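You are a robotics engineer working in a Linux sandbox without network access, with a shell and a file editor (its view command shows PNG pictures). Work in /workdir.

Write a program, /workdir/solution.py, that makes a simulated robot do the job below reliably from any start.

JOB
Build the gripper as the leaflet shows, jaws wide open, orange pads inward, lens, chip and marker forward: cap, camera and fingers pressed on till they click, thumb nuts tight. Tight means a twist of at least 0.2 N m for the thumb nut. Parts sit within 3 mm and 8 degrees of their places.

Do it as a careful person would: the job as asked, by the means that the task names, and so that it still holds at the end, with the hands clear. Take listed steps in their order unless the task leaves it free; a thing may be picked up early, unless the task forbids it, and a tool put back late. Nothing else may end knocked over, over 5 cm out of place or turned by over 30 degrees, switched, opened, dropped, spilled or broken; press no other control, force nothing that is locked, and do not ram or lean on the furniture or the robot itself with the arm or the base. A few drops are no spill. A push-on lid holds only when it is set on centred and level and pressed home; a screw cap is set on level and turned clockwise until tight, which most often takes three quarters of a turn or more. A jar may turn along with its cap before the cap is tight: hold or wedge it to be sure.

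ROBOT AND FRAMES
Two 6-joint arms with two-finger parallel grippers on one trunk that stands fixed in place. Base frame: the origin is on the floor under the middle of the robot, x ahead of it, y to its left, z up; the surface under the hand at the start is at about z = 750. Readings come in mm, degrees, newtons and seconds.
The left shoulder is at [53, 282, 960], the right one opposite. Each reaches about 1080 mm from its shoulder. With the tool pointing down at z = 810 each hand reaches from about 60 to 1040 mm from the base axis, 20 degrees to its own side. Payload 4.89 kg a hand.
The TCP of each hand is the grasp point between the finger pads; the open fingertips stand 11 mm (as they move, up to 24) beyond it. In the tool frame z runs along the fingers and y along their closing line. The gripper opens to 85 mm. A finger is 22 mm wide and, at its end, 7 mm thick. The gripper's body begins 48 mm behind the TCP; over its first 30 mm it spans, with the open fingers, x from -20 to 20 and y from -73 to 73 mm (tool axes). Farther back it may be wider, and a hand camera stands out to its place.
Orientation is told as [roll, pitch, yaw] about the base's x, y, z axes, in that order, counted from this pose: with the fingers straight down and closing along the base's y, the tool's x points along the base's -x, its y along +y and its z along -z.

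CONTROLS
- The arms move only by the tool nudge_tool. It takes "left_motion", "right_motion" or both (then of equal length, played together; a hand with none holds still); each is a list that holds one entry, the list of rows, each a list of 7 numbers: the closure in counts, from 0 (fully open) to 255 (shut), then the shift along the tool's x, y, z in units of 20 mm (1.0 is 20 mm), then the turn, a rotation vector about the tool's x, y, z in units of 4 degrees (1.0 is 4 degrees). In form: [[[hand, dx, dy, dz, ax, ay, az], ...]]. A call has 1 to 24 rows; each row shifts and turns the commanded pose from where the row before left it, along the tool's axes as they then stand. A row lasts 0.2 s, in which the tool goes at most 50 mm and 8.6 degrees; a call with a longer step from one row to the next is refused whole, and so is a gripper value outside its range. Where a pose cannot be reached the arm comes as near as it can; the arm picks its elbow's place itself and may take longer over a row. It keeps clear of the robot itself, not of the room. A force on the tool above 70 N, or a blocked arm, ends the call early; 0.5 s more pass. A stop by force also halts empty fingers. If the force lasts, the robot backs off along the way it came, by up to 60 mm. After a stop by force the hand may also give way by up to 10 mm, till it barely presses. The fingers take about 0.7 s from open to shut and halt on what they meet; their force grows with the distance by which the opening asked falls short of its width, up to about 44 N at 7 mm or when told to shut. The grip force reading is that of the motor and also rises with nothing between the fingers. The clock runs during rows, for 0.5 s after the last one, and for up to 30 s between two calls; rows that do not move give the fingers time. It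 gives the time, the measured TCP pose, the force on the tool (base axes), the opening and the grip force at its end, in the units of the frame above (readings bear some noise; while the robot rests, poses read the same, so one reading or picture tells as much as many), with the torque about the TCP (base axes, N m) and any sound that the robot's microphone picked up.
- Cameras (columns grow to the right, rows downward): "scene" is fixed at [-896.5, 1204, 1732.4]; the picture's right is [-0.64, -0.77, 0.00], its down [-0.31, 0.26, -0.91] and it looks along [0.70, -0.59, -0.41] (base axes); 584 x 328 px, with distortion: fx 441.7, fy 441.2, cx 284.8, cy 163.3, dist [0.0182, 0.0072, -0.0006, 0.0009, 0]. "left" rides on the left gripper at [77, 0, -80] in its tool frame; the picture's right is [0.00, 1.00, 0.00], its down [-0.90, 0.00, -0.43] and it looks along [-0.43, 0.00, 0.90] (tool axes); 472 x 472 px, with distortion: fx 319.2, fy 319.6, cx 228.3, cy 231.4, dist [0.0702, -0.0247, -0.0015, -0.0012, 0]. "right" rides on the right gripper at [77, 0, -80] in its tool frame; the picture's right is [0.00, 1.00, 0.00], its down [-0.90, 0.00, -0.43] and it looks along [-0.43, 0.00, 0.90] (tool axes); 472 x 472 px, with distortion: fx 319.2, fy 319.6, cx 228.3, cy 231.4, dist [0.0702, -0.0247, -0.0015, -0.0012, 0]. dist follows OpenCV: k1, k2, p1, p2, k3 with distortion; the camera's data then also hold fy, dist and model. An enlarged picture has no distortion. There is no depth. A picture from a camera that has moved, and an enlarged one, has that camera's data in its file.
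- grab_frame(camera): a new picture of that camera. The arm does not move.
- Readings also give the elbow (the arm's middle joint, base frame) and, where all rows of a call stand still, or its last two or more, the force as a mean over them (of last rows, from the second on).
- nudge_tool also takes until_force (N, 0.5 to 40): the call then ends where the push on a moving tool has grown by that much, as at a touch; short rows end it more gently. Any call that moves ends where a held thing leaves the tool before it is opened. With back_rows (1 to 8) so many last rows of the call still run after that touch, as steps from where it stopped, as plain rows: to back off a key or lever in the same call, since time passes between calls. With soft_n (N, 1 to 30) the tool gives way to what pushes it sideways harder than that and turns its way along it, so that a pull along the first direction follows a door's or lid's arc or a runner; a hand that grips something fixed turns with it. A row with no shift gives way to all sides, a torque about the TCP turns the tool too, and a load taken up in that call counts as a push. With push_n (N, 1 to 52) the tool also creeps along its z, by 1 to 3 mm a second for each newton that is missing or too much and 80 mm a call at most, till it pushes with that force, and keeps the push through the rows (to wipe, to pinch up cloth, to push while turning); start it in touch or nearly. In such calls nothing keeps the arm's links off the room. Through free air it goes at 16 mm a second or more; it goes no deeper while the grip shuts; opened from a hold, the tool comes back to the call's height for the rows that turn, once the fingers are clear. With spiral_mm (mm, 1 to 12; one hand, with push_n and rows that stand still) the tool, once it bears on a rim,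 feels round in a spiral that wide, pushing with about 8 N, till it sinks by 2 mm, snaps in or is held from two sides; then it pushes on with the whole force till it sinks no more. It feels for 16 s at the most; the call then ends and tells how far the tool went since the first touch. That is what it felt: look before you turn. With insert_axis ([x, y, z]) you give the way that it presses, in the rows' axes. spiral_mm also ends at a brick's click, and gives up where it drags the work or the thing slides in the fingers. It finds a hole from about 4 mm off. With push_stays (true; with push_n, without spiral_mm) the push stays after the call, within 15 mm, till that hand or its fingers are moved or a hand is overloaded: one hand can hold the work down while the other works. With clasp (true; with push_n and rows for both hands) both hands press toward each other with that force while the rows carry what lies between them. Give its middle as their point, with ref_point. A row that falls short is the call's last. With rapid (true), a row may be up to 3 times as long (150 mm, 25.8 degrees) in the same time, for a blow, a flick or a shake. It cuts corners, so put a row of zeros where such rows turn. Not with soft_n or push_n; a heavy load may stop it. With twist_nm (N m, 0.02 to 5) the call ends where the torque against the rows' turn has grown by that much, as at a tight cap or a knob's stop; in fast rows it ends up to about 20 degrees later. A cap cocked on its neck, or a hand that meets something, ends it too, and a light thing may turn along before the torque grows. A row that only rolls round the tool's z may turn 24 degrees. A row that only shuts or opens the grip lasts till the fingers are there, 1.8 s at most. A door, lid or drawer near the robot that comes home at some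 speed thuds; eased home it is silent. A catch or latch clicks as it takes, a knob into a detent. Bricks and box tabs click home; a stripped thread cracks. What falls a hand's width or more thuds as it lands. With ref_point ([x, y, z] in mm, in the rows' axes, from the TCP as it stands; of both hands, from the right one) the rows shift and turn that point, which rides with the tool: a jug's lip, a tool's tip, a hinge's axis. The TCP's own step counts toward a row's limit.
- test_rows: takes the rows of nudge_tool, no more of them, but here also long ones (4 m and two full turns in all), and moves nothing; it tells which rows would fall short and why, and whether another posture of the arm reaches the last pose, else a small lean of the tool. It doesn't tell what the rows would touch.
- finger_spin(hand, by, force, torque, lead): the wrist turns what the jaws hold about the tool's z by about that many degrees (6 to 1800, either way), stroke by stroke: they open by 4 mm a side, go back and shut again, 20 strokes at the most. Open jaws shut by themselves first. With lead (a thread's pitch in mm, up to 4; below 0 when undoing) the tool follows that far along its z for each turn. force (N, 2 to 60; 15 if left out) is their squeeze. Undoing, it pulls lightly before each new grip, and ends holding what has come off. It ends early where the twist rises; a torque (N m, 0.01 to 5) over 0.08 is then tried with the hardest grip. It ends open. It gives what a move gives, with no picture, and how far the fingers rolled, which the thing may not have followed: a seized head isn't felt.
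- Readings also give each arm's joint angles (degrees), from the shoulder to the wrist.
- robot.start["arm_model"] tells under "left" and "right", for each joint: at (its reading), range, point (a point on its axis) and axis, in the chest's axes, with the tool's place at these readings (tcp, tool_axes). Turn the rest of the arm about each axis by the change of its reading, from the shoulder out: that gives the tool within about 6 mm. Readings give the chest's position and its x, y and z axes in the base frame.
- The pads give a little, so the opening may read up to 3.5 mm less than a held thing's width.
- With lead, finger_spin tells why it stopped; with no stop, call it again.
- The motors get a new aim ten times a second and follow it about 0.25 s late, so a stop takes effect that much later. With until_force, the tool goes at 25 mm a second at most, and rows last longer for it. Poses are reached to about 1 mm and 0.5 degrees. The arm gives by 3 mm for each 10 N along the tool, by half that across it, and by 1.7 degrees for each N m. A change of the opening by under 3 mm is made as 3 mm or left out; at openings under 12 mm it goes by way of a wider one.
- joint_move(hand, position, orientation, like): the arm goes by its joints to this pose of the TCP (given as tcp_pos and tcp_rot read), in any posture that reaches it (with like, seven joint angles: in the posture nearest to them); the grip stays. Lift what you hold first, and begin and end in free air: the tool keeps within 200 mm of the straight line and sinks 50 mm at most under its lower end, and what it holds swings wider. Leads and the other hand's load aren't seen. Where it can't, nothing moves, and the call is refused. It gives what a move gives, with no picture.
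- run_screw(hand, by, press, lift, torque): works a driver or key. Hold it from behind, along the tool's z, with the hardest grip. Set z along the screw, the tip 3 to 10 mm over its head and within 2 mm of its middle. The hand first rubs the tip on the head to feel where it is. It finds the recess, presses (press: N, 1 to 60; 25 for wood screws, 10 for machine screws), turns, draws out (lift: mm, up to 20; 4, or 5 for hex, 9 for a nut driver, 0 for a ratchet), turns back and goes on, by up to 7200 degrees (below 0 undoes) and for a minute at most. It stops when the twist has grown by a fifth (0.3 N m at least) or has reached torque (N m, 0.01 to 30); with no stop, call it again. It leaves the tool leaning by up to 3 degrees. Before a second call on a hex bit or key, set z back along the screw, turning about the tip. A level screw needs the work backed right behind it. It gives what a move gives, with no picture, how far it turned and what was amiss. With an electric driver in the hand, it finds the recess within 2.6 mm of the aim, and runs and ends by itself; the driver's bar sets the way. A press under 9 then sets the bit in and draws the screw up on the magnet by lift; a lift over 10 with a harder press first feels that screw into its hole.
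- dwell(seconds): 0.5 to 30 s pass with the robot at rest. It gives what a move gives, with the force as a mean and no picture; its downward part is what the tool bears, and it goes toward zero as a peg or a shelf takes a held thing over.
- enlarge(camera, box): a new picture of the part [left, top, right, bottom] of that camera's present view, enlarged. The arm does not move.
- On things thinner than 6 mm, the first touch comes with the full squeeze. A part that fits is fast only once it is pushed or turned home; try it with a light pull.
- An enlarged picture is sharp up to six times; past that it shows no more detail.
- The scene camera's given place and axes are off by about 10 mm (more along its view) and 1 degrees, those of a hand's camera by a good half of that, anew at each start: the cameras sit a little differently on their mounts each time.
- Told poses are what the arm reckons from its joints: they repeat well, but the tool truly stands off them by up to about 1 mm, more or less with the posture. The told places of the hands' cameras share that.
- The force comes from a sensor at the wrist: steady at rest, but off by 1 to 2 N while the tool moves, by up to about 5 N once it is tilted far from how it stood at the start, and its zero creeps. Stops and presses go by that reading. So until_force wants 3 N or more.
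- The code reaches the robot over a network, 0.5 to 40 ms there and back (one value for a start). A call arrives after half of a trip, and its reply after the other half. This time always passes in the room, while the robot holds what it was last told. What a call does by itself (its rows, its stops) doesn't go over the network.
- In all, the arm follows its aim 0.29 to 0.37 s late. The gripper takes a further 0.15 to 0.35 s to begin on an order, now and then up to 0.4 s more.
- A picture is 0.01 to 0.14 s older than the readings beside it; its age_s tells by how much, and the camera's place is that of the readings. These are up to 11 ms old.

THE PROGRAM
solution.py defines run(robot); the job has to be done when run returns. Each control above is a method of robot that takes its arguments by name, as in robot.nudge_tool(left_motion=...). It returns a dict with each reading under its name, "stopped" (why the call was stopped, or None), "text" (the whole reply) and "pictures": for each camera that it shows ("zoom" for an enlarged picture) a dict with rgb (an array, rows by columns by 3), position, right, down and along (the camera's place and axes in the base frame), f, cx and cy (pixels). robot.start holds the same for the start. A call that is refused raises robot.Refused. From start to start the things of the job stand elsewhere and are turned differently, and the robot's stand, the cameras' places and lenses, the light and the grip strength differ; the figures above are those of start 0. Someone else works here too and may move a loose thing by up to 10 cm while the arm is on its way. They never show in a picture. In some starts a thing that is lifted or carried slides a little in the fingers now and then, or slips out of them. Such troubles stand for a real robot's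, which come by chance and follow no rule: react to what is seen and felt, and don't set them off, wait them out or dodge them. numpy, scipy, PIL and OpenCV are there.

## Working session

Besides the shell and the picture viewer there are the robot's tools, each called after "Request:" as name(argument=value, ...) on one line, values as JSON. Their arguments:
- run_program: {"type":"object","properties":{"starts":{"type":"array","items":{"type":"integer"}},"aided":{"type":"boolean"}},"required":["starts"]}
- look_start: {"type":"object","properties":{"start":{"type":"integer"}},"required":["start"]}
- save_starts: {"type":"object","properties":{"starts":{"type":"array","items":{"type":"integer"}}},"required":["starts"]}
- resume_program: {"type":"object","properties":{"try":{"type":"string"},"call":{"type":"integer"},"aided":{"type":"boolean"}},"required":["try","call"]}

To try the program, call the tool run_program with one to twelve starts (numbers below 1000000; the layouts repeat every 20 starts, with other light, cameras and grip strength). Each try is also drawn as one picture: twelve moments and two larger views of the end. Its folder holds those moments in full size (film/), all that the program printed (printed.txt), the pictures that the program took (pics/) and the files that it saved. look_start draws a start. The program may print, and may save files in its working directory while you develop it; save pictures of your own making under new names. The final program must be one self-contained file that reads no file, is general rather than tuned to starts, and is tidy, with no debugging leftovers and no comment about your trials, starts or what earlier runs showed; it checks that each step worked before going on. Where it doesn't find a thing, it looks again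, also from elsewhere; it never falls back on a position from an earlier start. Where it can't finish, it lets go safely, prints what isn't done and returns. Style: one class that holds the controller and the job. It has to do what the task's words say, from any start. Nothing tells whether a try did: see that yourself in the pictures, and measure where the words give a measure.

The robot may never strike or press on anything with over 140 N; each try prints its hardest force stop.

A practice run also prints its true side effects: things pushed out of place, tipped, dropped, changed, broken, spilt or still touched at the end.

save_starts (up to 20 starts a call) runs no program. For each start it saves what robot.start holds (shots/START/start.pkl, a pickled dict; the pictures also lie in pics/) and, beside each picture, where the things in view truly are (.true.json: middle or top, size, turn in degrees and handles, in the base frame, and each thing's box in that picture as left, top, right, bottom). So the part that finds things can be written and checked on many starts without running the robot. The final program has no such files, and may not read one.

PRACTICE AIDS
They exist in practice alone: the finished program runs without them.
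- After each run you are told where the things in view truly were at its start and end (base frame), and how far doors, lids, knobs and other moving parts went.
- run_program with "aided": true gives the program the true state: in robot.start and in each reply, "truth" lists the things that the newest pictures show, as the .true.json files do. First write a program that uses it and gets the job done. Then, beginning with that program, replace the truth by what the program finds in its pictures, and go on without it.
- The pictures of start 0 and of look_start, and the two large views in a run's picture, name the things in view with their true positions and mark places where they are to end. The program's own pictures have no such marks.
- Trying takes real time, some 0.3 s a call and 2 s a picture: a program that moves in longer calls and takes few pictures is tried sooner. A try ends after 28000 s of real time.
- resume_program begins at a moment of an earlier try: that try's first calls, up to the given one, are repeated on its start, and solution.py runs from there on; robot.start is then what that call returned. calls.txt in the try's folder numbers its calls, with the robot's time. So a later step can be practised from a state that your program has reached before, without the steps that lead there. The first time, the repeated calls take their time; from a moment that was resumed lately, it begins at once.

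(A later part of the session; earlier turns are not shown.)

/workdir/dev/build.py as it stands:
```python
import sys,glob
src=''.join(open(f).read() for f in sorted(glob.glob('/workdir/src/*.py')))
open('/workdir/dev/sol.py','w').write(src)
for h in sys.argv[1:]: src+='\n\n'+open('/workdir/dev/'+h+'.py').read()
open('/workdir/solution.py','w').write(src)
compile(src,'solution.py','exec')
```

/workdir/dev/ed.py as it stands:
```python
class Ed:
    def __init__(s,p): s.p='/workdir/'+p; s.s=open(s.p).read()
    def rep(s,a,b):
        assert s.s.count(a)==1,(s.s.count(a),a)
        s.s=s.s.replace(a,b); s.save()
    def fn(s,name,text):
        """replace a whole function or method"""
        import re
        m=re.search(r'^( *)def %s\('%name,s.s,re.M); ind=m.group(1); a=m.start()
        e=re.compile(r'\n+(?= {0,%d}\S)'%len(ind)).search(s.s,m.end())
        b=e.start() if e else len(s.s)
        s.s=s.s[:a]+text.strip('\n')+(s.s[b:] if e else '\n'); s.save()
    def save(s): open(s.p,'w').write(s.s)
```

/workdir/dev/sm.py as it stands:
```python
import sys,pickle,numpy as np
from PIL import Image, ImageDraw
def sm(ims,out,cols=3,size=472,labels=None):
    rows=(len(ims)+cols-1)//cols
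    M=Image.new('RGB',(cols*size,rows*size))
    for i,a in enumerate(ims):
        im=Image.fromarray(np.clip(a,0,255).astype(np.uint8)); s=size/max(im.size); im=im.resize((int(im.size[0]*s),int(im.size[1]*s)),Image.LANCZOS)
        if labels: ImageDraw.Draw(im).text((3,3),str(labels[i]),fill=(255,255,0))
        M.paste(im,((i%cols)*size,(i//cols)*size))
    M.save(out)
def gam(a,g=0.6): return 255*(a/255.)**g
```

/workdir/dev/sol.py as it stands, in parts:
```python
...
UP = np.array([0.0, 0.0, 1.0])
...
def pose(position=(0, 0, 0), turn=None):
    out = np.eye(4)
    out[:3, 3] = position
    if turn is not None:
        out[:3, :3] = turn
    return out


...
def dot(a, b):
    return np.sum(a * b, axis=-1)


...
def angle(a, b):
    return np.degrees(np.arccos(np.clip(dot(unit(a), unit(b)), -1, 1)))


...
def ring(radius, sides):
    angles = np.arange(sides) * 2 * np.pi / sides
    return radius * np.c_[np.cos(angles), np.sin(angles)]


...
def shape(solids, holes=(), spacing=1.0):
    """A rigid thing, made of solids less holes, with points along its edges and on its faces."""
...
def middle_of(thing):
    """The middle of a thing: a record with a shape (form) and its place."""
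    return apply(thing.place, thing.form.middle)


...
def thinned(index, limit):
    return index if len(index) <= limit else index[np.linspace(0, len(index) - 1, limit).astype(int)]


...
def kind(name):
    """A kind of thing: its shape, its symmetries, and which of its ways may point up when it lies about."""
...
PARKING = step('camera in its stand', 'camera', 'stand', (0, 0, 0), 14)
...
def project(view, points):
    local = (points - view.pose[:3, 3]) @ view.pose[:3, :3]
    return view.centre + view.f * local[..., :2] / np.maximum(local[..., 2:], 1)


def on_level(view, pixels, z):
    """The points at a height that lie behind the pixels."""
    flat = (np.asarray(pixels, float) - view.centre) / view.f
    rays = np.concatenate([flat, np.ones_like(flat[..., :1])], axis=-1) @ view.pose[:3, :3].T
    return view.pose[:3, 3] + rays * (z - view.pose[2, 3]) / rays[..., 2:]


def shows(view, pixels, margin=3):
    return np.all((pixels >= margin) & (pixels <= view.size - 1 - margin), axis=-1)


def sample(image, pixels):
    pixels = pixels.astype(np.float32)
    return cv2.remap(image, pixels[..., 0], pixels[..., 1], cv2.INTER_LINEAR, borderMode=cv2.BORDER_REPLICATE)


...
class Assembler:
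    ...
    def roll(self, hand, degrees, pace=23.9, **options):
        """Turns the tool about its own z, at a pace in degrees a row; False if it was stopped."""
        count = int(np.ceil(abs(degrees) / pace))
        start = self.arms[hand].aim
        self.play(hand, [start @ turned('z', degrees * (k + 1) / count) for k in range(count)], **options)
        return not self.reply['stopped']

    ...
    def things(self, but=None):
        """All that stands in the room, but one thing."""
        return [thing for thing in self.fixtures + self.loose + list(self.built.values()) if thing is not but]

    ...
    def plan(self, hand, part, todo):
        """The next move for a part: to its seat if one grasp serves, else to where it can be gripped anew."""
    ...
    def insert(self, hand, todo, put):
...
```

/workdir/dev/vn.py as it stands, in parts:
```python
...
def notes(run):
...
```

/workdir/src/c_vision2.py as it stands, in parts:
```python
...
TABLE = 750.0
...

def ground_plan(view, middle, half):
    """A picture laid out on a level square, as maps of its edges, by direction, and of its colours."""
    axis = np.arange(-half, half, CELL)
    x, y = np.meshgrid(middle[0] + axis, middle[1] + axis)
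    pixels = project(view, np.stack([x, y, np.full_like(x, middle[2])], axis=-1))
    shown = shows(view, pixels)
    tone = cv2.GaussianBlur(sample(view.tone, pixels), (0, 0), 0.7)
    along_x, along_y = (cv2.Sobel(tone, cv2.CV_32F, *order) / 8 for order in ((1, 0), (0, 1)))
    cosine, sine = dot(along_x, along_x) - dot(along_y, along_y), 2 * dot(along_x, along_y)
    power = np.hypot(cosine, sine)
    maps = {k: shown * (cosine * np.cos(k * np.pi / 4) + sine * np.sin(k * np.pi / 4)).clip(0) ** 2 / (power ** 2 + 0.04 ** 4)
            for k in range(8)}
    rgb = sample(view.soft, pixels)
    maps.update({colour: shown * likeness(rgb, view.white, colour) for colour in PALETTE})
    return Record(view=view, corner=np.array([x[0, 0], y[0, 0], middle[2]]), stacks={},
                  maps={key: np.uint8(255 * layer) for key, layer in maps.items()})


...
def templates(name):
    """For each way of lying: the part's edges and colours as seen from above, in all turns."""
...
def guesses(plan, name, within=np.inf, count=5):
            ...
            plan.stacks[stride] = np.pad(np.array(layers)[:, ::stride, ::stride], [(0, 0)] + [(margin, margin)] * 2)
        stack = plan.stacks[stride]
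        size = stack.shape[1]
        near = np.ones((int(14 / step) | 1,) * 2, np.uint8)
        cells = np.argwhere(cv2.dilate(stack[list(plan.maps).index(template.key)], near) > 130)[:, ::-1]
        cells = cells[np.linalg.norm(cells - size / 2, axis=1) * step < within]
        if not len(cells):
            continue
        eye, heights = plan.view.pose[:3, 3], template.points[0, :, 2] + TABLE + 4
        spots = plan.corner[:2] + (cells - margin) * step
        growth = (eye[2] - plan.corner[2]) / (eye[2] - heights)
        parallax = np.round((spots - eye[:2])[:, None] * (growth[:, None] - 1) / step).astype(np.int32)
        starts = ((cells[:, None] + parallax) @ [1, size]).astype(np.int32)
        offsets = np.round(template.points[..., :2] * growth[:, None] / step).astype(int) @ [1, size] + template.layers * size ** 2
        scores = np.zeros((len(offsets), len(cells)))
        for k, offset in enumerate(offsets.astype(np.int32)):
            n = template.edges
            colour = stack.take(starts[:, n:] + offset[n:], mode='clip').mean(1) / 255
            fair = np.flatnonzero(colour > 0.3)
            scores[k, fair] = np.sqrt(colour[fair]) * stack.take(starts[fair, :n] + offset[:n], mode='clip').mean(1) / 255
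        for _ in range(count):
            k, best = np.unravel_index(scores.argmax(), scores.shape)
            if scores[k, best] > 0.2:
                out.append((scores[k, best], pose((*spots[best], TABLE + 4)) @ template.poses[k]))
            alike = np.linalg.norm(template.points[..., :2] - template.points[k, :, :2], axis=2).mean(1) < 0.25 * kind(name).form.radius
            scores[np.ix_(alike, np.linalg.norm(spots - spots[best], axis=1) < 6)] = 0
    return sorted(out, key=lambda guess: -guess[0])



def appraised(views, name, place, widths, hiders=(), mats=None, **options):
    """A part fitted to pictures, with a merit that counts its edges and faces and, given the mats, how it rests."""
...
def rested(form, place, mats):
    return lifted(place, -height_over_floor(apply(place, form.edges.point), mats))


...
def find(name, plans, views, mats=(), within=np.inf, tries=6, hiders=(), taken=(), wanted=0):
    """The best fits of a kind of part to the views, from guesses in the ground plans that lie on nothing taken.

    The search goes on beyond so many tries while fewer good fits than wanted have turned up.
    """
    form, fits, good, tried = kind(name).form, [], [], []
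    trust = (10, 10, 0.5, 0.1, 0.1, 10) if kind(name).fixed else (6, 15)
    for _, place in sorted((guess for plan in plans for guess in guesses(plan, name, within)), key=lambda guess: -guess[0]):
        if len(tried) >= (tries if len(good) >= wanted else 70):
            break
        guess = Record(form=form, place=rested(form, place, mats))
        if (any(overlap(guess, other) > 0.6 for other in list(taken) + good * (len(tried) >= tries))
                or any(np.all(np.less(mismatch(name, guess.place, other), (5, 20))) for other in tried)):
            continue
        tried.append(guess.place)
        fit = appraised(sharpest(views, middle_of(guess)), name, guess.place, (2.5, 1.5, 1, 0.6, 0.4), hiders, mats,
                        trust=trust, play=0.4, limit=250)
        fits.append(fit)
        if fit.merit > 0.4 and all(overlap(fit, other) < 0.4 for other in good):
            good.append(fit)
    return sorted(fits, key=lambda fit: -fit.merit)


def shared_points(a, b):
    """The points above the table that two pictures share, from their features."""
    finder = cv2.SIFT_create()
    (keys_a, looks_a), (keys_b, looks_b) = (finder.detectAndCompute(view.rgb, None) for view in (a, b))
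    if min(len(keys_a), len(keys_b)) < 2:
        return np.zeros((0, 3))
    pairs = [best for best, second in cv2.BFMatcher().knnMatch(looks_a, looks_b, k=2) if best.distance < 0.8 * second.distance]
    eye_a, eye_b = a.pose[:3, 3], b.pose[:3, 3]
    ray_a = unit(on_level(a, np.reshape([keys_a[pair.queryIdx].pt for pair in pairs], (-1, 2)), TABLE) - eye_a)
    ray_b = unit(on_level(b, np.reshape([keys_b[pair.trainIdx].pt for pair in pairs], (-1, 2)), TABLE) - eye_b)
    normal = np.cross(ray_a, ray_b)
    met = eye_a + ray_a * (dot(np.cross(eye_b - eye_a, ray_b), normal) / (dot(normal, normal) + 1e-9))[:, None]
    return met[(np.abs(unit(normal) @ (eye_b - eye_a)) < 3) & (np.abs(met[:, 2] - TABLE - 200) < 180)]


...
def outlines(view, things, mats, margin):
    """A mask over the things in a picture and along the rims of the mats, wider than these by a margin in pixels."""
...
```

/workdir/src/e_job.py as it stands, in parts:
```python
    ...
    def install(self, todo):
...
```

```bash
cd /workdir && grep -h -B7 -A6 DROPPED runs/016_start20*/log.txt | cut -c1-260; cat dev/cl.py dev/replay.py dev/st1.py dev/st2.py
```

```text
672/1131 inspect finger [0.70 0.25 0.24 0.70] [] [479.78 -87.92 761.47] 90.05 floor 0.27 #114
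672/1131 plan right None cost 1.94 1.92 1.27 tilt 45.00 45.00 w 8 19 
674/1138 pregrasp 0.72 [-0.04 -0.35 -0.02 -0.09 0.11 -0.03] #115
678/1144   grip 7.90 8 25.70 [-0.70 -1.20 -1.00] 
   STOP nudge_tool stopped in row 4 (right hand): the held thing left the tool; the commanded pose is now the measured one
679/1145 TROUBLE the finger was stopped or lost on its way 
681/1148   recover 0.00 7.90 
681/1148 DROPPED finger [ 436.77 -154.35  842.14] 
@713
721/1190 inspect finger [0.67 0.67 0.31 0.67] [] [479.65 -87.61 761.05] 90.11 floor -0.08 #116
721/1190 plan right None cost 1.94 1.90 1.27 tilt 45.00 45.00 w 8 19 
723/1196 pregrasp 0.74 [-0.02 -0.39 -0.01 -0.14 -0.06 -0.11] #117
727/1202   grip 7.90 8 26.40 [-0.60 -1.50 -0.50] 
730/1208   load 0.66 [ 2.59 -0.2  0.85 0.64 -0.67 0.27] #118
--
530/892 inspect tile [0.57 0.47 0.34 0.57] [0.47] [ 630.37 -410.07  758.38] 0.22 floor 0.33 #76
530/892 plan right marker tile cost 1.44 0.47 0.01 tilt 0.00 0.09 w 4 15 
532/898 pregrasp 0.78 [-0.23 -0.58 0.  0.02 -0.08 -0.33] #77
536/903   grip 4.00 4 25.60 [0.30 0.50 0.40] 
   STOP nudge_tool stopped in row 4 (right hand): the held thing left the tool; the commanded pose is now the measured one
538/906 TROUBLE the hand was stopped on its way 
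540/910   recover 0.00 4.00 
540/910 DROPPED tile [ 620.47 -349.64  960.31] 
@573
581/958 inspect tile [0.42 0.44 0.31 0.64] [0.37] [ 630.96 -413.55  758.58] 7.18 floor 0.28 #78
581/958 plan right marker tile cost 1.44 0.51 0.01 tilt 7.18 0.09 w 4 15 
583/964 pregrasp 0.74 [-0.25 -0.12 0.  0.  -0.07 -0.12] #79
587/970   grip 4.00 4 25.10 [0.40 0.10 1.00] 
591/977   base 0.81 [-0.15 -0.39 -0.17 0.01 0.04 0.15] #80
--
569/928 inspect finger [0.68 0.68 0.25 0.68] [] [ 604.93 -272.33  769.52] 89.97 floor 0.44 #97
569/928 plan right None cost 4.61 1.04 0.32 tilt 22.50 22.50 w 22 33 
571/936 pregrasp 0.58 [-0.18 -0.13 -0.03 0.05 0.01 -0.04] #98
575/942   grip 22.00 22 42.60 [0.50 0.10 0.70] 
   STOP nudge_tool stopped in row 15 (right hand): the held thing left the tool; the commanded pose is now the measured one
577/947 TROUBLE the hand was stopped on its way 
579/950   recover 14.10 22.00 
579/950 DROPPED finger [ 526.51 -315.72  883.42] 
@611
619/990 inspect finger [0.73 0.73 0.30 0.73] [] [ 605.84 -131.68  769.58] 90.03 floor 0.49 #99
619/990 plan right None cost 3.56 1.51 0.56 tilt 30.00 30.00 w 22 33 
622/999 pregrasp 0.60 [-0.58 0.13 -0.03 0.04 -0.07 -0.28] #100
626/1005   grip 22.00 22 43.00 [1.30 2.00 -0.30] 
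630/1014   load 0.64 [-0.  -0.24 0.53 0.04 -0.32 -0.09] #101
from tools import *
TR=pickle.load(open('dev/truth.pkl','rb'))
KS=(102,108,109,113,116,118,119)
def mk(C,d,w=85):
    r=C[d['n']][2]; p=dict(list(r['pictures'].values())[0]); p['rgb']=cv2.imdecode(p['rgb'],1); v=picture(p,white=d['white']); v.pose,v.tool=d['pose'],d['tool']
    v.hiders=[Record(form=jaw_shape(),place=j) for j in d['jaws']] if 'jaws' in d else jaws(v.tool,w); return v
def close(k):
    run=f'runs/014_start{k}'; C=calls(run,False); out,things=pickle.load(open(run+'/close.pkl','rb'))
    things=[Record(name=n,form=kind(n).form,place=p) for n,p in things]
    return [Record(k=k,name=n,point=p,views=[mk(C,d) for d in V],mats=[t for t in things if t.name=='mat'],things=things) for n,p,V in out]
def everything(): return [g for k in KS for g in close(k)]
if __name__=='__main__':
    G=everything(); ims=[]; L=[]
    def near(k,p): return min([g for g in G if g.k==k],key=lambda g:np.linalg.norm((g.point-p)[:2]))
    sel=[near(102,(514,289,0)),near(108,(469,286,0)),near(118,(549,321,0)),near(116,(620,413,0)),near(113,(739,195,0)),near(108,(706,317,0))]+[g for g in G if g.name=='stand'][:2]+[g for g in G if g.name=='camera'][:2]
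    for g in sel:
        for v in g.views:
            c=np.clip(project(v,g.point).astype(int),130,342); r=130 if g.name!='camera' else 0
            ims.append(gam(v.rgb[c[1]-r:c[1]+r,c[0]-r:c[0]+r] if r else v.rgb,.7)); L.append('%d %s'%(g.k,g.name))
    sm(ims,'pics/a.png',6,270,L)
    print([(g.k,g.point.round()) for g in G if g.name=='stand'])
import sys,pickle,glob,numpy as np,cv2
sys.path.insert(0,'/workdir/dev')
from sm import sm,gam
np.set_printoptions(precision=2,suppress=True,linewidth=200)
def calls(run,decode=True):
    if 'runs/' not in run: run=sorted(glob.glob('/workdir/runs/*'+run))[-1]
    out=[]
    with open(run+'/calls.pkl','rb') as f:
        while True:
            try: c=pickle.load(f)
            except Exception: break
            if decode:
                for p in c[2]['pictures'].values(): p['rgb']=cv2.imdecode(p['rgb'],1)
            out.append(c)
    return out
def pics(C,kind): return [(c[3],list(c[2]['pictures'].values())[0],c[2].get('truth')) for c in C if c[3] and c[3][0]==kind and c[0] in('enlarge','grab_frame')]
from s3 import *
import os,warnings
def stock(k):
    A,S=squares(k); f=f'/tmp/stock{k}.pkl'
    if not os.path.exists(f):
        A.take_stock(S); pickle.dump([[(g.name,g.place,getattr(g,'merit',1)) for g in G] for G in (A.fixtures,A.loose,A.leads)],open(f,'wb'))
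    A.fixtures,A.loose,A.leads=[[Record(name=n,form=rails_shape() if n=='rails' else kind(n).form,place=p,merit=m) for n,p,m in G] for G in pickle.load(open(f,'rb'))]
    return A,S
if __name__=='__main__':
    for k in map(int,sys.argv[1:]): stock(k); print(k,end=' ')
from st1 import *
for k in map(int,sys.argv[1:]):
    A,S=stock(k); views=[v for s in S for v in(s.wide,s.sharp)]; mats=A.named('mat'); out=''
    known=[t for t in A.things() if t.name!='mat' and getattr(t,'merit',1)>.35]
    hide=[t for t in known if t.name in('roller','cap','tip','tile')]; known=[t for t in known if not any(t is h for h in hide)]
    P=strays(views,known,mats)
    P=sorted([(p,s/(1+(max(0,min(np.abs(apply(inverse(m.place),p)[:2]).max() for m in mats)-150)/150)**2)) for p,s in P],key=lambda x:-x[1])
    T=[(o['kind'],np.array(o['centre'])) for o in TR[k] if o['kind']]+[(t.name,middle_of(t)) for t in hide]
    for p,s in P[:11]:
        n,c=min(T,key=lambda t:np.linalg.norm((t[1]-p)[:2])); d=np.linalg.norm((c-p)[:2])
        out+=' %s%.0f'%('%s(%d)'%(n[:3],d) if d<22 else "-",100*s)
    print(k,len(P),out)
```

```bash
cd /workdir
cp -r src old016 && cat dev/s3.py dev/par.sh dev/tools.py | head -120
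```

```text
from tools import *
import time
cal=pickle.load(open('dev/cal.pkl','rb')); TR=pickle.load(open('dev/truth.pkl','rb'))
def squares(k):
    C=calls(sorted(glob.glob(f'runs/01[012]_start{k}'))[-1]); S=[]
    for (t,p,_),(_,q,_) in zip(pics(C,'wide'),pics(C,'cell')):
        h='left' if t[2]>=0 else 'right'; sh=np.r_[0,0,750-cal[k,h][1][2,3]]; w,s=picture(p,cal[k,h][0],sh),picture(q,cal[k,h][0],sh)
        for v in w,s: v.hand=h; v.hiders=jaws(v.tool,85)
        S.append(Record(place=np.array(t[1:]),wide=w,sharp=s))
    for h in HANDS:
        wh=table_colour([s.sharp for s in S if s.sharp.hand==h])
        for s in S:
            if s.sharp.hand==h: s.sharp.white=s.wide.white=wh
    A=Assembler.__new__(Assembler); A.fixtures=[]; A.loose=[]; A.leads=[]; A.false_leads=[]; A.built={'body':Record(name='body',form=kind('body').form,place=cal[k,'left'][1])}; A.note=lambda *a,**k:None
    A.find_mats(S); return A,S
if __name__=='__main__':
  for k in map(int,sys.argv[1:]):
    t0=time.time(); A,S=squares(k); A.take_stock(S); s=''; COUNT=Counter(t.name for t in STEPS); COUNT['stand']=1
    for n in COUNT:
        G=A.named(n); s+=' %s'%n[:4]
        for g in G:
            tr=[o for o in TR[k] if o['kind']==n]; d=[np.linalg.norm(middle_of(g)-o['centre']) for o in tr]; e=''
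            if d and (min(d)<15 or len(tr)==COUNT[n]):
                o=tr[np.argmin(d)]; t=angle(g.place[:3,2],UP)
                if n in('roller','pinion','cover'): t=min(t,180-t)
                if min(d)>5 or abs(t-o['tilt'])>15: e='[d%.0f t%.0f/%d]'%(min(d),t,o['tilt'])
            s+=' %.0f%s'%(100*g.merit,e)
        if len(G)<COUNT[n]: s+=' MISS'+str([(int(100*l.merit),*middle_of(l)[:2].astype(int).tolist()) for l in A.leads if l.name==n][:3])
    print(k,'%.0fs'%(time.time()-t0),s,flush=True)
    pickle.dump([(g.name,g.place,getattr(g,'merit',0)) for g in A.fixtures+A.loose],open(f'/tmp/got{k}.pkl','wb'))
export OMP_NUM_THREADS=1 OPENBLAS_NUM_THREADS=1; (python3 dev/$1.py $(seq 100 109) > /tmp/a.txt 2>&1 & python3 dev/$1.py $(seq 110 119) > /tmp/b.txt 2>&1; wait); cat /tmp/a.txt /tmp/b.txt
from replay import *
import sol
from sol import *
from scipy.spatial import cKDTree
DEG=np.array([1,1,1,57.3,57.3,57.3])
def overlay(view,items,hiders=(),up=2,g=0.7):
    im=cv2.resize(gam(view.rgb,g).astype(np.uint8),None,fx=up,fy=up,interpolation=cv2.INTER_CUBIC)
    for n,(form,place) in enumerate(items):
        e=edge_steps(view,form,place,1,hiders,3000)
        if e:
            for u,v in e.pixels: cv2.circle(im,(int(((u+.5)*up-.5)*16),int(((v+.5)*up-.5)*16)),14,[(255,0,0),(0,255,0),(255,0,255),(0,255,255)][n%4],-1,cv2.LINE_AA,4)
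    return im
def NS(P): return Record(**P)
def dimfit(groups,make,P,widths,fixed=(),play=0.2,limit=600,hold=1e-2):
    """groups: [views, place, (hiders)]; per-view shifts; fits params"""
    names=[k for k in P if k not in fixed]; P=dict(P); nP=len(names)
    shifts=[np.zeros((len(G[0]),3)) for G in groups]
    for width in widths:
        sh=make(NS(P)); pcs=sh.pieces; rows=[]
        for k,s in enumerate(pcs):
            for a,b,_,_ in s.edges:
                ia=np.argmin(np.linalg.norm(s.corners-a,axis=1)); ib=np.argmin(np.linalg.norm(s.corners-b,axis=1)); n=max(1,round(np.linalg.norm(b-a)/sh.spacing))
                for t in (np.arange(n)+.5)/n: rows.append((k,ia,ib,t,*(a+(b-a)*t)))
        rows=np.array(rows); off=np.cumsum([0]+[len(s.corners) for s in pcs]); rows=rows[cKDTree(rows[:,4:]).query(sh.edges.point)[1]]
        A=(off[rows[:,0].astype(int)]+rows[:,1]).astype(int);B=(off[rows[:,0].astype(int)]+rows[:,2]).astype(int);t=rows[:,3:4]
        C0=np.vstack([s.corners for s in pcs]); D=[]
        k1,k2=sol.edge_points,sol.face_points; sol.edge_points=sol.face_points=lambda f:None
        for k in names:
            dC=(np.vstack([s.corners for s in make(NS({**P,k:P[k]+0.01})).pieces])-C0)/0.01; D.append(dC[A]*(1-t)+dC[B]*t)
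        sol.edge_points,sol.face_points=k1,k2
        D=np.array(D).reshape(nP,len(A),3); tree=cKDTree(sh.edges.point)
        HP=np.eye(nP)*.3; gP=np.zeros(nP); back=[]; sc=[]; info=np.zeros(nP)
        for G,S in zip(groups,shifts):
            place=G[1]; c=apply(place,sh.middle); n=nP+6+3*len(G[0]); H=np.zeros((n,n)); g=np.zeros(n)
            for i,v in enumerate(G[0]):
                e=edge_steps(v,sh,place,2*width+.7,G[2] if len(G)>2 else (),limit)
                if not e: continue
                X=apply(place,e.points); r,w=matches(e,X+S[i],width); sc.append(matches(e,X+S[i],.25)[1].mean()); d=e.ways
                J=np.c_[np.einsum('kni,ni->nk',D[:,tree.query(e.points)[1]],d@place[:3,:3]),d,np.cross(X-c,d),d]
                w=w/(width**2+e.blur**2)*25/len(w); ix=np.r_[0:nP+6,nP+6+3*i:nP+9+3*i]
                H[np.ix_(ix,ix)]+=J.T@(J*w[:,None]); g[ix]+=J.T@(w*r)
            pr=np.r_[np.zeros(nP),np.array([1,1,1,100,100,100])*hold,np.full(3*len(G[0]),play**-2.)]; H+=np.diag(pr); g[nP+6:]-=S.ravel()/play**2
            K=np.linalg.solve(H[nP:,nP:],np.c_[H[nP:,:nP],g[nP:]]); R=H[:nP,:nP]-H[:nP,nP:]@K[:,:-1]; HP+=R; gP+=g[:nP]-H[:nP,nP:]@K[:,-1]; back.append((K,c)); info+=np.diag(R)
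        s=np.linalg.solve(HP,gP)
        for i,k in enumerate(names): P[k]+=s[i]
        for G,S,(K,c) in zip(groups,shifts,back):
            q=K[:,-1]-K[:,:-1]@s; G[1]=nudged(G[1],q[:6],c); S+=q[6:].reshape(-1,3)
    print('score %.2f'%np.mean(sc),' '.join('%s=%.2f%s'%(k,P[k],'?' if info[i]<3 else '') for i,k in enumerate(names)))
    return P
def body_truth(C):
    for c in C:
        for t in c[2].get('truth') or []:
            if t['name']=='gripper body': return pose(t['centre'],turned('z',t['yaw'])[:3,:3])@pose((0,-3,-39))
def with_jaws(v,w,jaw): v.hiders=[(jaw,v.tool@h@pose((0,w/2,fingertips(w)))) for h in HALVES]; return v
def handeye(tools,seen,place,w=(.4,.08)):
    def res(x):
        X=nudged(MOUNT,x[:6]); B=nudged(place,x[6:])
        return np.concatenate([change(B,T@X@c,(0,0,50))*DEG/np.repeat(w,3) for T,c in zip(tools,seen)])
    s=least_squares(res,np.zeros(12),x_scale=np.tile(1/DEG,2)); return nudged(MOUNT,s.x[:6]),nudged(place,s.x[6:]),s.fun.reshape(-1,6)*np.repeat(w,3)
```

```bash
cd /workdir && cat > /tmp/e1.py <<'E'
import sys; sys.path.insert(0,'/workdir/dev')
from ed import Ed
e=Ed('src/c_vision2.py')
e.rep('''def ground_plan(view, middle, half):
    """A picture laid out on a level square, as maps of its edges, by direction, and of its colours."""''',
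'''def ground_plan(view, middle, half, floor=TABLE + 4):
    """A picture laid out on a level square, as maps of its edges, by direction, and of its colours.

    floor is the height at which the parts are taken to lie.
    """''')
e.rep("middle[2]]), stacks={},","middle[2]]), floor=floor, stacks={},")
e.rep("template.points[0, :, 2] + TABLE + 4","template.points[0, :, 2] + plan.floor")
e.rep("pose((*spots[best], TABLE + 4))","pose((*spots[best], plan.floor))")
e.rep("guess = Record(form=form, place=rested(form, place, mats))","guess = Record(form=form, place=place if mats is None else rested(form, place, mats))")
e.rep('''    The search goes on beyond so many tries while fewer good fits than wanted have turned up.
''','''    The search goes on beyond so many tries while fewer good fits than wanted have turned up.
    With mats None, the part need not rest on the table or a mat.
''')
e.rep('''def shared_points(a, b):''','''def tried_out(name, views, point, mats, hiders):
    """Fits of a kind of part at a point, begun from every way that it may lie there, the best first."""
    form = kind(name).form
    lyings = np.vstack([thinned(np.array(template.poses), 12) for template in templates(name)])
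    fits = [appraised(views, name, rested(form, pose(point) @ lying, mats), (3, 2, 1.2, 0.7, 0.4), hiders, mats,
                      trust=(6, 15), limit=150) for lying in lyings]
    return sorted(fits, key=lambda fit: -fit.merit)


def shared_points(a, b):''')
e.fn('strays','''
def strays(views, things, mats, middle, half):
    """The spots near a middle where the pictures show something small that is none of the things, with scores."""
    axes = [np.arange(-half, half) + centre for centre in middle[:2]]
    floor = np.stack(np.meshgrid(*axes, TABLE + 8), axis=-1)[:, :, 0]
    edges, seen = np.zeros((2, *floor.shape[:2]), np.float32)
    for view in views:
        scale, pixels = view.f / (view.pose[2, 3] - TABLE), project(view, floor)
        tone = cv2.GaussianBlur(sample(view.tone, pixels), (0, 0), np.sqrt(max(0.1, 2.5 - 0.8 / scale ** 2)))
        power = sum(dot(slope, slope) for slope in (cv2.Sobel(tone, cv2.CV_32F, k, 1 - k) / 8 for k in (0, 1)))
        unknown = shows(view, pixels) & (sample(outlines(view, things, mats, 2.5 * scale), pixels) == 0)
        edges += unknown * power / (power + 0.04 ** 2)
        seen += unknown
    busy = cv2.GaussianBlur(edges / np.maximum(seen, 2), (0, 0), 5)
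    beside = [np.roll(busy, way, (0, 1)) + np.roll(busy, -way, (0, 1)) for way in ring(25, 24)[:12].astype(int)]
    lone = busy - np.max(beside, axis=0) / 2
    peaks = (lone == cv2.dilate(lone, np.ones((31, 31), np.uint8))) & (lone > 0.1)
    return [Record(point=point, merit=merit) for point, merit in zip(floor[peaks], lone[peaks])]
''')
e.rep("axes = [np.arange(-half, half) + centre for centre in middle[:2]]","axes = [np.arange(-reach, reach) + centre for centre, reach in zip(middle, half)]")
e.rep('"""The spots near a middle where the pictures show something small that is none of the things, with scores."""','"""The spots in a rectangle where the pictures show something small that is none of the things."""')
E
python3 /tmp/e1.py && python3 dev/build.py && cat > dev/r1.py <<'E'
from vn import *
import time
for run,ns in (('016_start202',(16,)),('016_start208',(13,19,20,23))):
    g=notes(run)
    for n in ns:
        N=g(n); it=N.items[0]; V=N.views; mats=N.mats
        p=on_level(V[0],V[0].size/2,758)
        hid=[t for t in N.things if np.linalg.norm((middle_of(t)-p)[:2])>20]
        t0=time.time(); S=sorted(strays(V,hid,mats,p,(50,50)),key=lambda s:-s.merit)
        print(run,n,N.what,'item',middle_of(it),'centre',p,[(s.point[:2].round(),round(float(s.merit),2)) for s in S[:3]],'%.1f'%(time.time()-t0))
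        for q in (S[0].point,middle_of(it)):
            t0=time.time(); F=tried_out('roller',V,q,mats,hid)
            F2=[appraised(V,'roller',f.place,(1.2,.8,.4,.25,.2),hid,mats,trust=(4,10)) for f in F[:4]]
            print('   ',len(F),'%.1fs'%(time.time()-t0),[(round(float(f.merit),2),round(float(h.merit),2),int(angle(h.place[:3,2],UP)),middle_of(h).round().tolist()) for f,h in zip(F,F2)])
E
python3 dev/r1.py; grep -n "inspect roller" runs/016_start20[28]/log.txt | cut -c1-200
```

```text
016_start202 16 inspect item [513.7  289.37 758.79] centre [514.49 291.51 758.  ] [(array([507., 291.]), 0.59), (array([540., 318.]), 0.35)] 0.0
    26 0.9s [(0.45, 0.45, 89, [514.0, 290.0, 758.0]), (0.45, 0.45, 90, [514.0, 290.0, 758.0]), (0.44, 0.45, 89, [514.0, 290.0, 758.0]), (0.25, 0.45, 89, [514.0, 290.0, 758.0])]
    26 0.9s [(0.45, 0.45, 90, [514.0, 290.0, 758.0]), (0.44, 0.45, 89, [514.0, 290.0, 758.0]), (0.44, 0.45, 89, [514.0, 290.0, 758.0]), (0.44, 0.45, 90, [514.0, 290.0, 758.0])]
016_start208 13 inspect item [470.61 285.67 756.31] centre [468.88 286.08 758.  ] [(array([461., 286.]), 0.46), (array([491., 259.]), 0.27), (array([491., 281.]), 0.15)] 0.0
    26 0.9s [(0.2, 0.2, 32, [467.0, 287.0, 761.0]), (0.18, 0.19, 34, [467.0, 286.0, 759.0]), (0.18, 0.2, 11, [469.0, 285.0, 755.0]), (0.17, 0.22, 19, [468.0, 286.0, 757.0])]
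    26 0.9s [(0.46, 0.46, 90, [469.0, 285.0, 758.0]), (0.45, 0.46, 90, [469.0, 285.0, 758.0]), (0.45, 0.45, 89, [469.0, 285.0, 758.0]), (0.42, 0.46, 90, [469.0, 285.0, 758.0])]
016_start208 19 inspect item [469.04 284.85 758.3 ] centre [468.06 287.42 758.  ] [(array([467., 284.]), 0.5), (array([492., 254.]), 0.25)] 0.0
    26 0.9s [(0.45, 0.44, 88, [469.0, 285.0, 758.0]), (0.45, 0.45, 88, [469.0, 285.0, 758.0]), (0.45, 0.45, 91, [469.0, 285.0, 758.0]), (0.44, 0.44, 88, [469.0, 285.0, 758.0])]
    26 0.9s [(0.45, 0.45, 91, [469.0, 285.0, 758.0]), (0.44, 0.45, 88, [469.0, 285.0, 758.0]), (0.44, 0.44, 88, [469.0, 285.0, 758.0]), (0.44, 0.45, 88, [469.0, 285.0, 758.0])]
016_start208 20 inspect item [469.2  285.15 758.  ] centre [470.49 285.5  758.  ] [(array([461., 285.]), 0.5), (array([490., 258.]), 0.28), (array([516., 317.]), 0.11)] 0.0
    26 1.0s [(0.25, 0.25, 15, [468.0, 285.0, 759.0]), (0.22, 0.24, 32, [467.0, 284.0, 760.0]), (0.21, 0.22, 31, [468.0, 284.0, 759.0]), (0.19, 0.19, 30, [468.0, 285.0, 758.0])]
    26 0.9s [(0.44, 0.44, 89, [469.0, 285.0, 758.0]), (0.44, 0.44, 90, [469.0, 285.0, 758.0]), (0.44, 0.44, 90, [469.0, 285.0, 758.0]), (0.44, 0.44, 90, [469.0, 285.0, 758.0])]
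016_start208 23 inspect item [631.28 160.11 766.57] centre [633.47 159.13 758.  ] [(array([633., 159.]), 0.74), (array([585., 156.]), 0.15)] 0.0
    26 0.9s [(0.4, 0.41, 89, [631.0, 160.0, 767.0]), (0.37, 0.41, 90, [631.0, 160.0, 767.0]), (0.37, 0.41, 89, [631.0, 160.0, 767.0]), (0.37, 0.41, 89, [631.0, 160.0, 767.0])]
    26 0.9s [(0.41, 0.41, 89, [631.0, 160.0, 767.0]), (0.4, 0.41, 90, [631.0, 160.0, 767.0]), (0.38, 0.41, 89, [631.0, 160.0, 767.0]), (0.37, 0.41, 90, [631.0, 160.0, 767.0])]
runs/016_start202/log.txt:46:150/234 inspect roller [0.62 0.60 0.60 0.60] [] [640.4  270.98 758.12] 3.07 floor -0.31 #10
runs/016_start202/log.txt:58:177/274 inspect roller [0.24 0.19 0.25 0.22] [] [514.87 287.48 753.  ] 21.00 floor 0.18 #16
runs/016_start202/log.txt:59:185/288 inspect roller [0.22 0.20 0.17 0.20] [] [ 740.34 -283.01  764.04] 93.11 floor -2.51 #17
runs/016_start202/log.txt:60:192/295 inspect roller [0.21 0.16 0.14 0.14] [] [ 540.75 -261.08  766.96] 94.54 floor 0.18 #18
runs/016_start202/log.txt:61:199/302 inspect roller [0.19 0.16 0.13 0.10] [] [ 536.9  -276.2   757.51] 4.84 floor -1.14 #19
runs/016_start202/log.txt:62:207/314 inspect roller [0.27 0.23 0.18 0.15] [] [541.5  320.75 766.04] 93.91 floor -0.62 #20
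runs/016_start202/log.txt:63:214/321 inspect roller [0.14 0.15 0.17 0.12] [] [534.83 336.48 756.05] 6.11 floor -2.40 #21
runs/016_start202/log.txt:64:254/378 inspect roller [0.27 0.28 0.23 0.16] [] [ 541.47 -258.67  766.3 ] 94.40 floor -0.51 #22
runs/016_start202/log.txt:65:262/391 inspect roller [0.27 0.27 0.26 0.16] [] [528.9  311.54 766.62] 86.03 floor 0.86 #23
runs/016_start202/log.txt:66:269/397 inspect roller [0.17 0.15 0.14 0.13] [] [540.3  314.01 767.02] 89.09 floor 1.14 #24
runs/016_start202/log.txt:67:276/405 inspect roller [0.21 0.17 0.22 0.18] [] [743.14 620.27 754.84] 1.85 floor 4.59 #25
runs/016_start202/log.txt:68:283/414 inspect roller [0.07] [] [347.53  74.34 749.42] 15.82 floor -2.73 #26
runs/016_start202/log.txt:71:329/479 inspect roller [0.13 0.11 0.10 0.07] [] [ 604.24 -428.97  754.98] 21.18 floor -5.86 #27
runs/016_start202/log.txt:72:336/486 inspect roller [0.07] [] [ 386.79 -134.99  750.87] 4.73 floor 0.22 #28
runs/016_start202/log.txt:83:532/742 inspect roller [0.05] [] [346.38 216.37 751.43] 11.80 floor -0.19 #29
runs/016_start208/log.txt:40:102/168 inspect roller [0.61 0.61 0.60 0.61] [] [650.89 246.   758.49] 0.34 floor 0.44 #7
runs/016_start208/log.txt:52:129/206 inspect roller [0.25 0.22 0.21 0.21] [] [470.97 285.86 750.13] 3.70 floor -0.38 #13
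runs/016_start208/log.txt:53:136/213 inspect roller [0.21 0.16 0.14 0.13] [] [469.51 290.58 755.41] 46.55 floor -0.30 #14
runs/016_start208/log.txt:54:143/219 inspect roller [0.18 0.16 0.15 0.12] [] [490.8  275.38 767.17] 105.25 floor -1.44 #15
runs/016_start208/log.txt:55:150/226 inspect roller [0.14 0.17 0.16 0.15] [] [491.32 279.82 764.33] 93.49 floor -2.16 #16
runs/016_start208/log.txt:56:158/238 inspect roller [0.26 0.25 0.20 0.19] [] [ 491.54 -326.48  767.03] 94.35 floor 0.24 #17
runs/016_start208/log.txt:57:165/245 inspect roller [0.16 0.17 0.15 0.11] [] [ 476.95 -283.97  763.57] 59.37 floor -1.21 #18
runs/016_start208/log.txt:58:203/296 inspect roller [0.44 0.28 0.24 0.25] [] [462.85 284.59 758.44] 91.27 floor 0.28 #19
runs/016_start208/log.txt:62:211/310 inspect roller [0.44 0.23 0.20 0.44] [] [475.4  285.32 758.02] 90.10 floor 0.10 #20
runs/016_start208/log.txt:69:232/348 inspect roller [0.41 0.41 0.18 0.49] [] [636.93 157.56 766.64] 90.67 floor 0.60 #23
runs/016_start208/log.txt:75:248/377 inspect roller [0.42 0.42 0.21 0.13] [] [644.03 158.43 765.69] 90.90 floor -0.39 #25
runs/016_start208/log.txt:82:269/413 inspect roller [0.40 0.39 0.19 0.47] [] [696.2  247.15 766.61] 90.58 floor 0.59 #28
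runs/016_start208/log.txt:88:284/437 inspect roller [0.42 0.30 0.21 0.13] [] [691.82 247.85 766.51] 89.77 floor 0.61 #30
runs/016_start208/log.txt:94:299/462 inspect roller [0.41 0.41 0.21 0.12] [] [711.59 244.44 766.85] 91.45 floor 0.65 #32
runs/016_start208/log.txt:100:314/486 inspect roller [0.43 0.41 0.42 0.10] [] [707.56 243.81 766.73] 89.35 floor 0.83 #34
```

```bash
cd /workdir && sed -n 56,104p runs/016_start208/log.txt | cut -c1-170; python3 dev/vn.py 016_208:30:31:33:27
```

```text
158/238 inspect roller [0.26 0.25 0.20 0.19] [] [ 491.54 -326.48  767.03] 94.35 floor 0.24 #17
165/245 inspect roller [0.16 0.17 0.15 0.11] [] [ 476.95 -283.97  763.57] 59.37 floor -1.21 #18
203/296 inspect roller [0.44 0.28 0.24 0.25] [] [462.85 284.59 758.44] 91.27 floor 0.28 #19
203/296 plan left None cost 3.61 1.29 1.27 tilt 43.73 45.00 w 15.80 26.80 
204/304 TROUBLE the hand was stopped on its way 
@204
211/310 inspect roller [0.44 0.23 0.20 0.44] [] [475.4  285.32 758.02] 90.10 floor 0.10 #20
211/310 plan left None cost 0.16 1.18 0.01 tilt 0.00 0.00 w 15.80 26.80 
213/324 pregrasp 0.60 [-0.23 0.18 0.01 0.  0.05 -0.04] #21
217/330   grip 16.00 15.80 19.90 [0.30 0.90 1.50] 
220/334   load 0.45 [-0.51 -0.05 -0.03 0.06 0.94 0.19] #22
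223/338   put [ 0.03 -0.14 -2.18 0.11 -0.01 0.1 ] stopped in row 6 (left hand): the force on the tool changed by as much as was asked; the commanded pose now lies on the 
@225
232/348 inspect roller [0.41 0.41 0.18 0.49] [] [636.93 157.56 766.64] 90.67 floor 0.60 #23
232/348 plan left None cost 3.61 2.54 1.27 tilt 45.00 45.00 w 15.80 26.80 
235/360 pregrasp 0.62 [ 0.01 0.15 0.  0.06 0.12 -0.07] #24
239/366   grip 8.00 15.80 0.40 [1.20 -0.70 1.00] 
241/369 TROUBLE the fingers missed the roller 
@241
248/377 inspect roller [0.42 0.42 0.21 0.13] [] [644.03 158.43 765.69] 90.90 floor -0.39 #25
248/377 plan left None cost 0.16 0.01 0.01 tilt 0.90 0.00 w 15.80 26.80 
250/390 pregrasp 0.47 [-0.18 0.02 0.01 -0.  0.07 0.15] #26
254/396   grip 16.00 15.80 23.10 [0.00 0.40 1.20] 
257/399   load 0.32 [ 0.02 0.01 -0.04 0.04 1.7  0.06] #27
260/403   put [-0.48 0.55 -2.2 -0.05 -0.19 -0.07] stopped in row 5 (left hand): the force on the tool changed by as much as was asked; the commanded pose now lies on the 
@262
269/413 inspect roller [0.40 0.39 0.19 0.47] [] [696.2  247.15 766.61] 90.58 floor 0.59 #28
269/413 plan left None cost 3.61 8.11 1.27 tilt 45.00 45.00 w 15.80 26.80 
271/421 pregrasp 0.59 [-1.35 0.31 -0.02 0.01 0.06 -0.01] #29
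275/427   grip 8.00 15.80 0.10 [1.20 -1.40 0.00] 
277/430 TROUBLE the fingers missed the roller 
@277
284/437 inspect roller [0.42 0.30 0.21 0.13] [] [691.82 247.85 766.51] 89.77 floor 0.61 #30
284/437 plan left None cost 3.61 8.16 1.27 tilt 45.00 45.00 w 15.80 26.80 
286/445 pregrasp 0.61 [-1.82 0.08 -0.03 0.02 0.07 -0.17] #31
290/452   grip 7.60 15.80 0.00 [1.70 -1.20 0.30] 
292/454 TROUBLE the fingers missed the roller 
@292
299/462 inspect roller [0.41 0.41 0.21 0.12] [] [711.59 244.44 766.85] 91.45 floor 0.65 #32
299/462 plan left None cost 3.61 7.42 1.27 tilt 45.00 45.00 w 15.80 26.80 
301/470 pregrasp 0.57 [-1.82 0.09 -0.05 0.01 0.22 0.12] #33
305/476   grip 6.90 15.80 0.10 [1.40 -1.50 0.10] 
307/478 TROUBLE the fingers missed the roller 
@307
314/486 inspect roller [0.43 0.41 0.42 0.10] [] [707.56 243.81 766.73] 89.35 floor 0.83 #34
314/486 plan left None cost 3.61 2.48 1.27 tilt 45.00 45.00 w 15.80 26.80 
317/499 pregrasp 0.64 [-0.35 -0.23 0.  -0.02 0.17 0.22] #35
321/505   grip 7.60 15.80 0.10 [1.30 -1.00 0.50] 
323/508 TROUBLE the fingers missed the roller 
```

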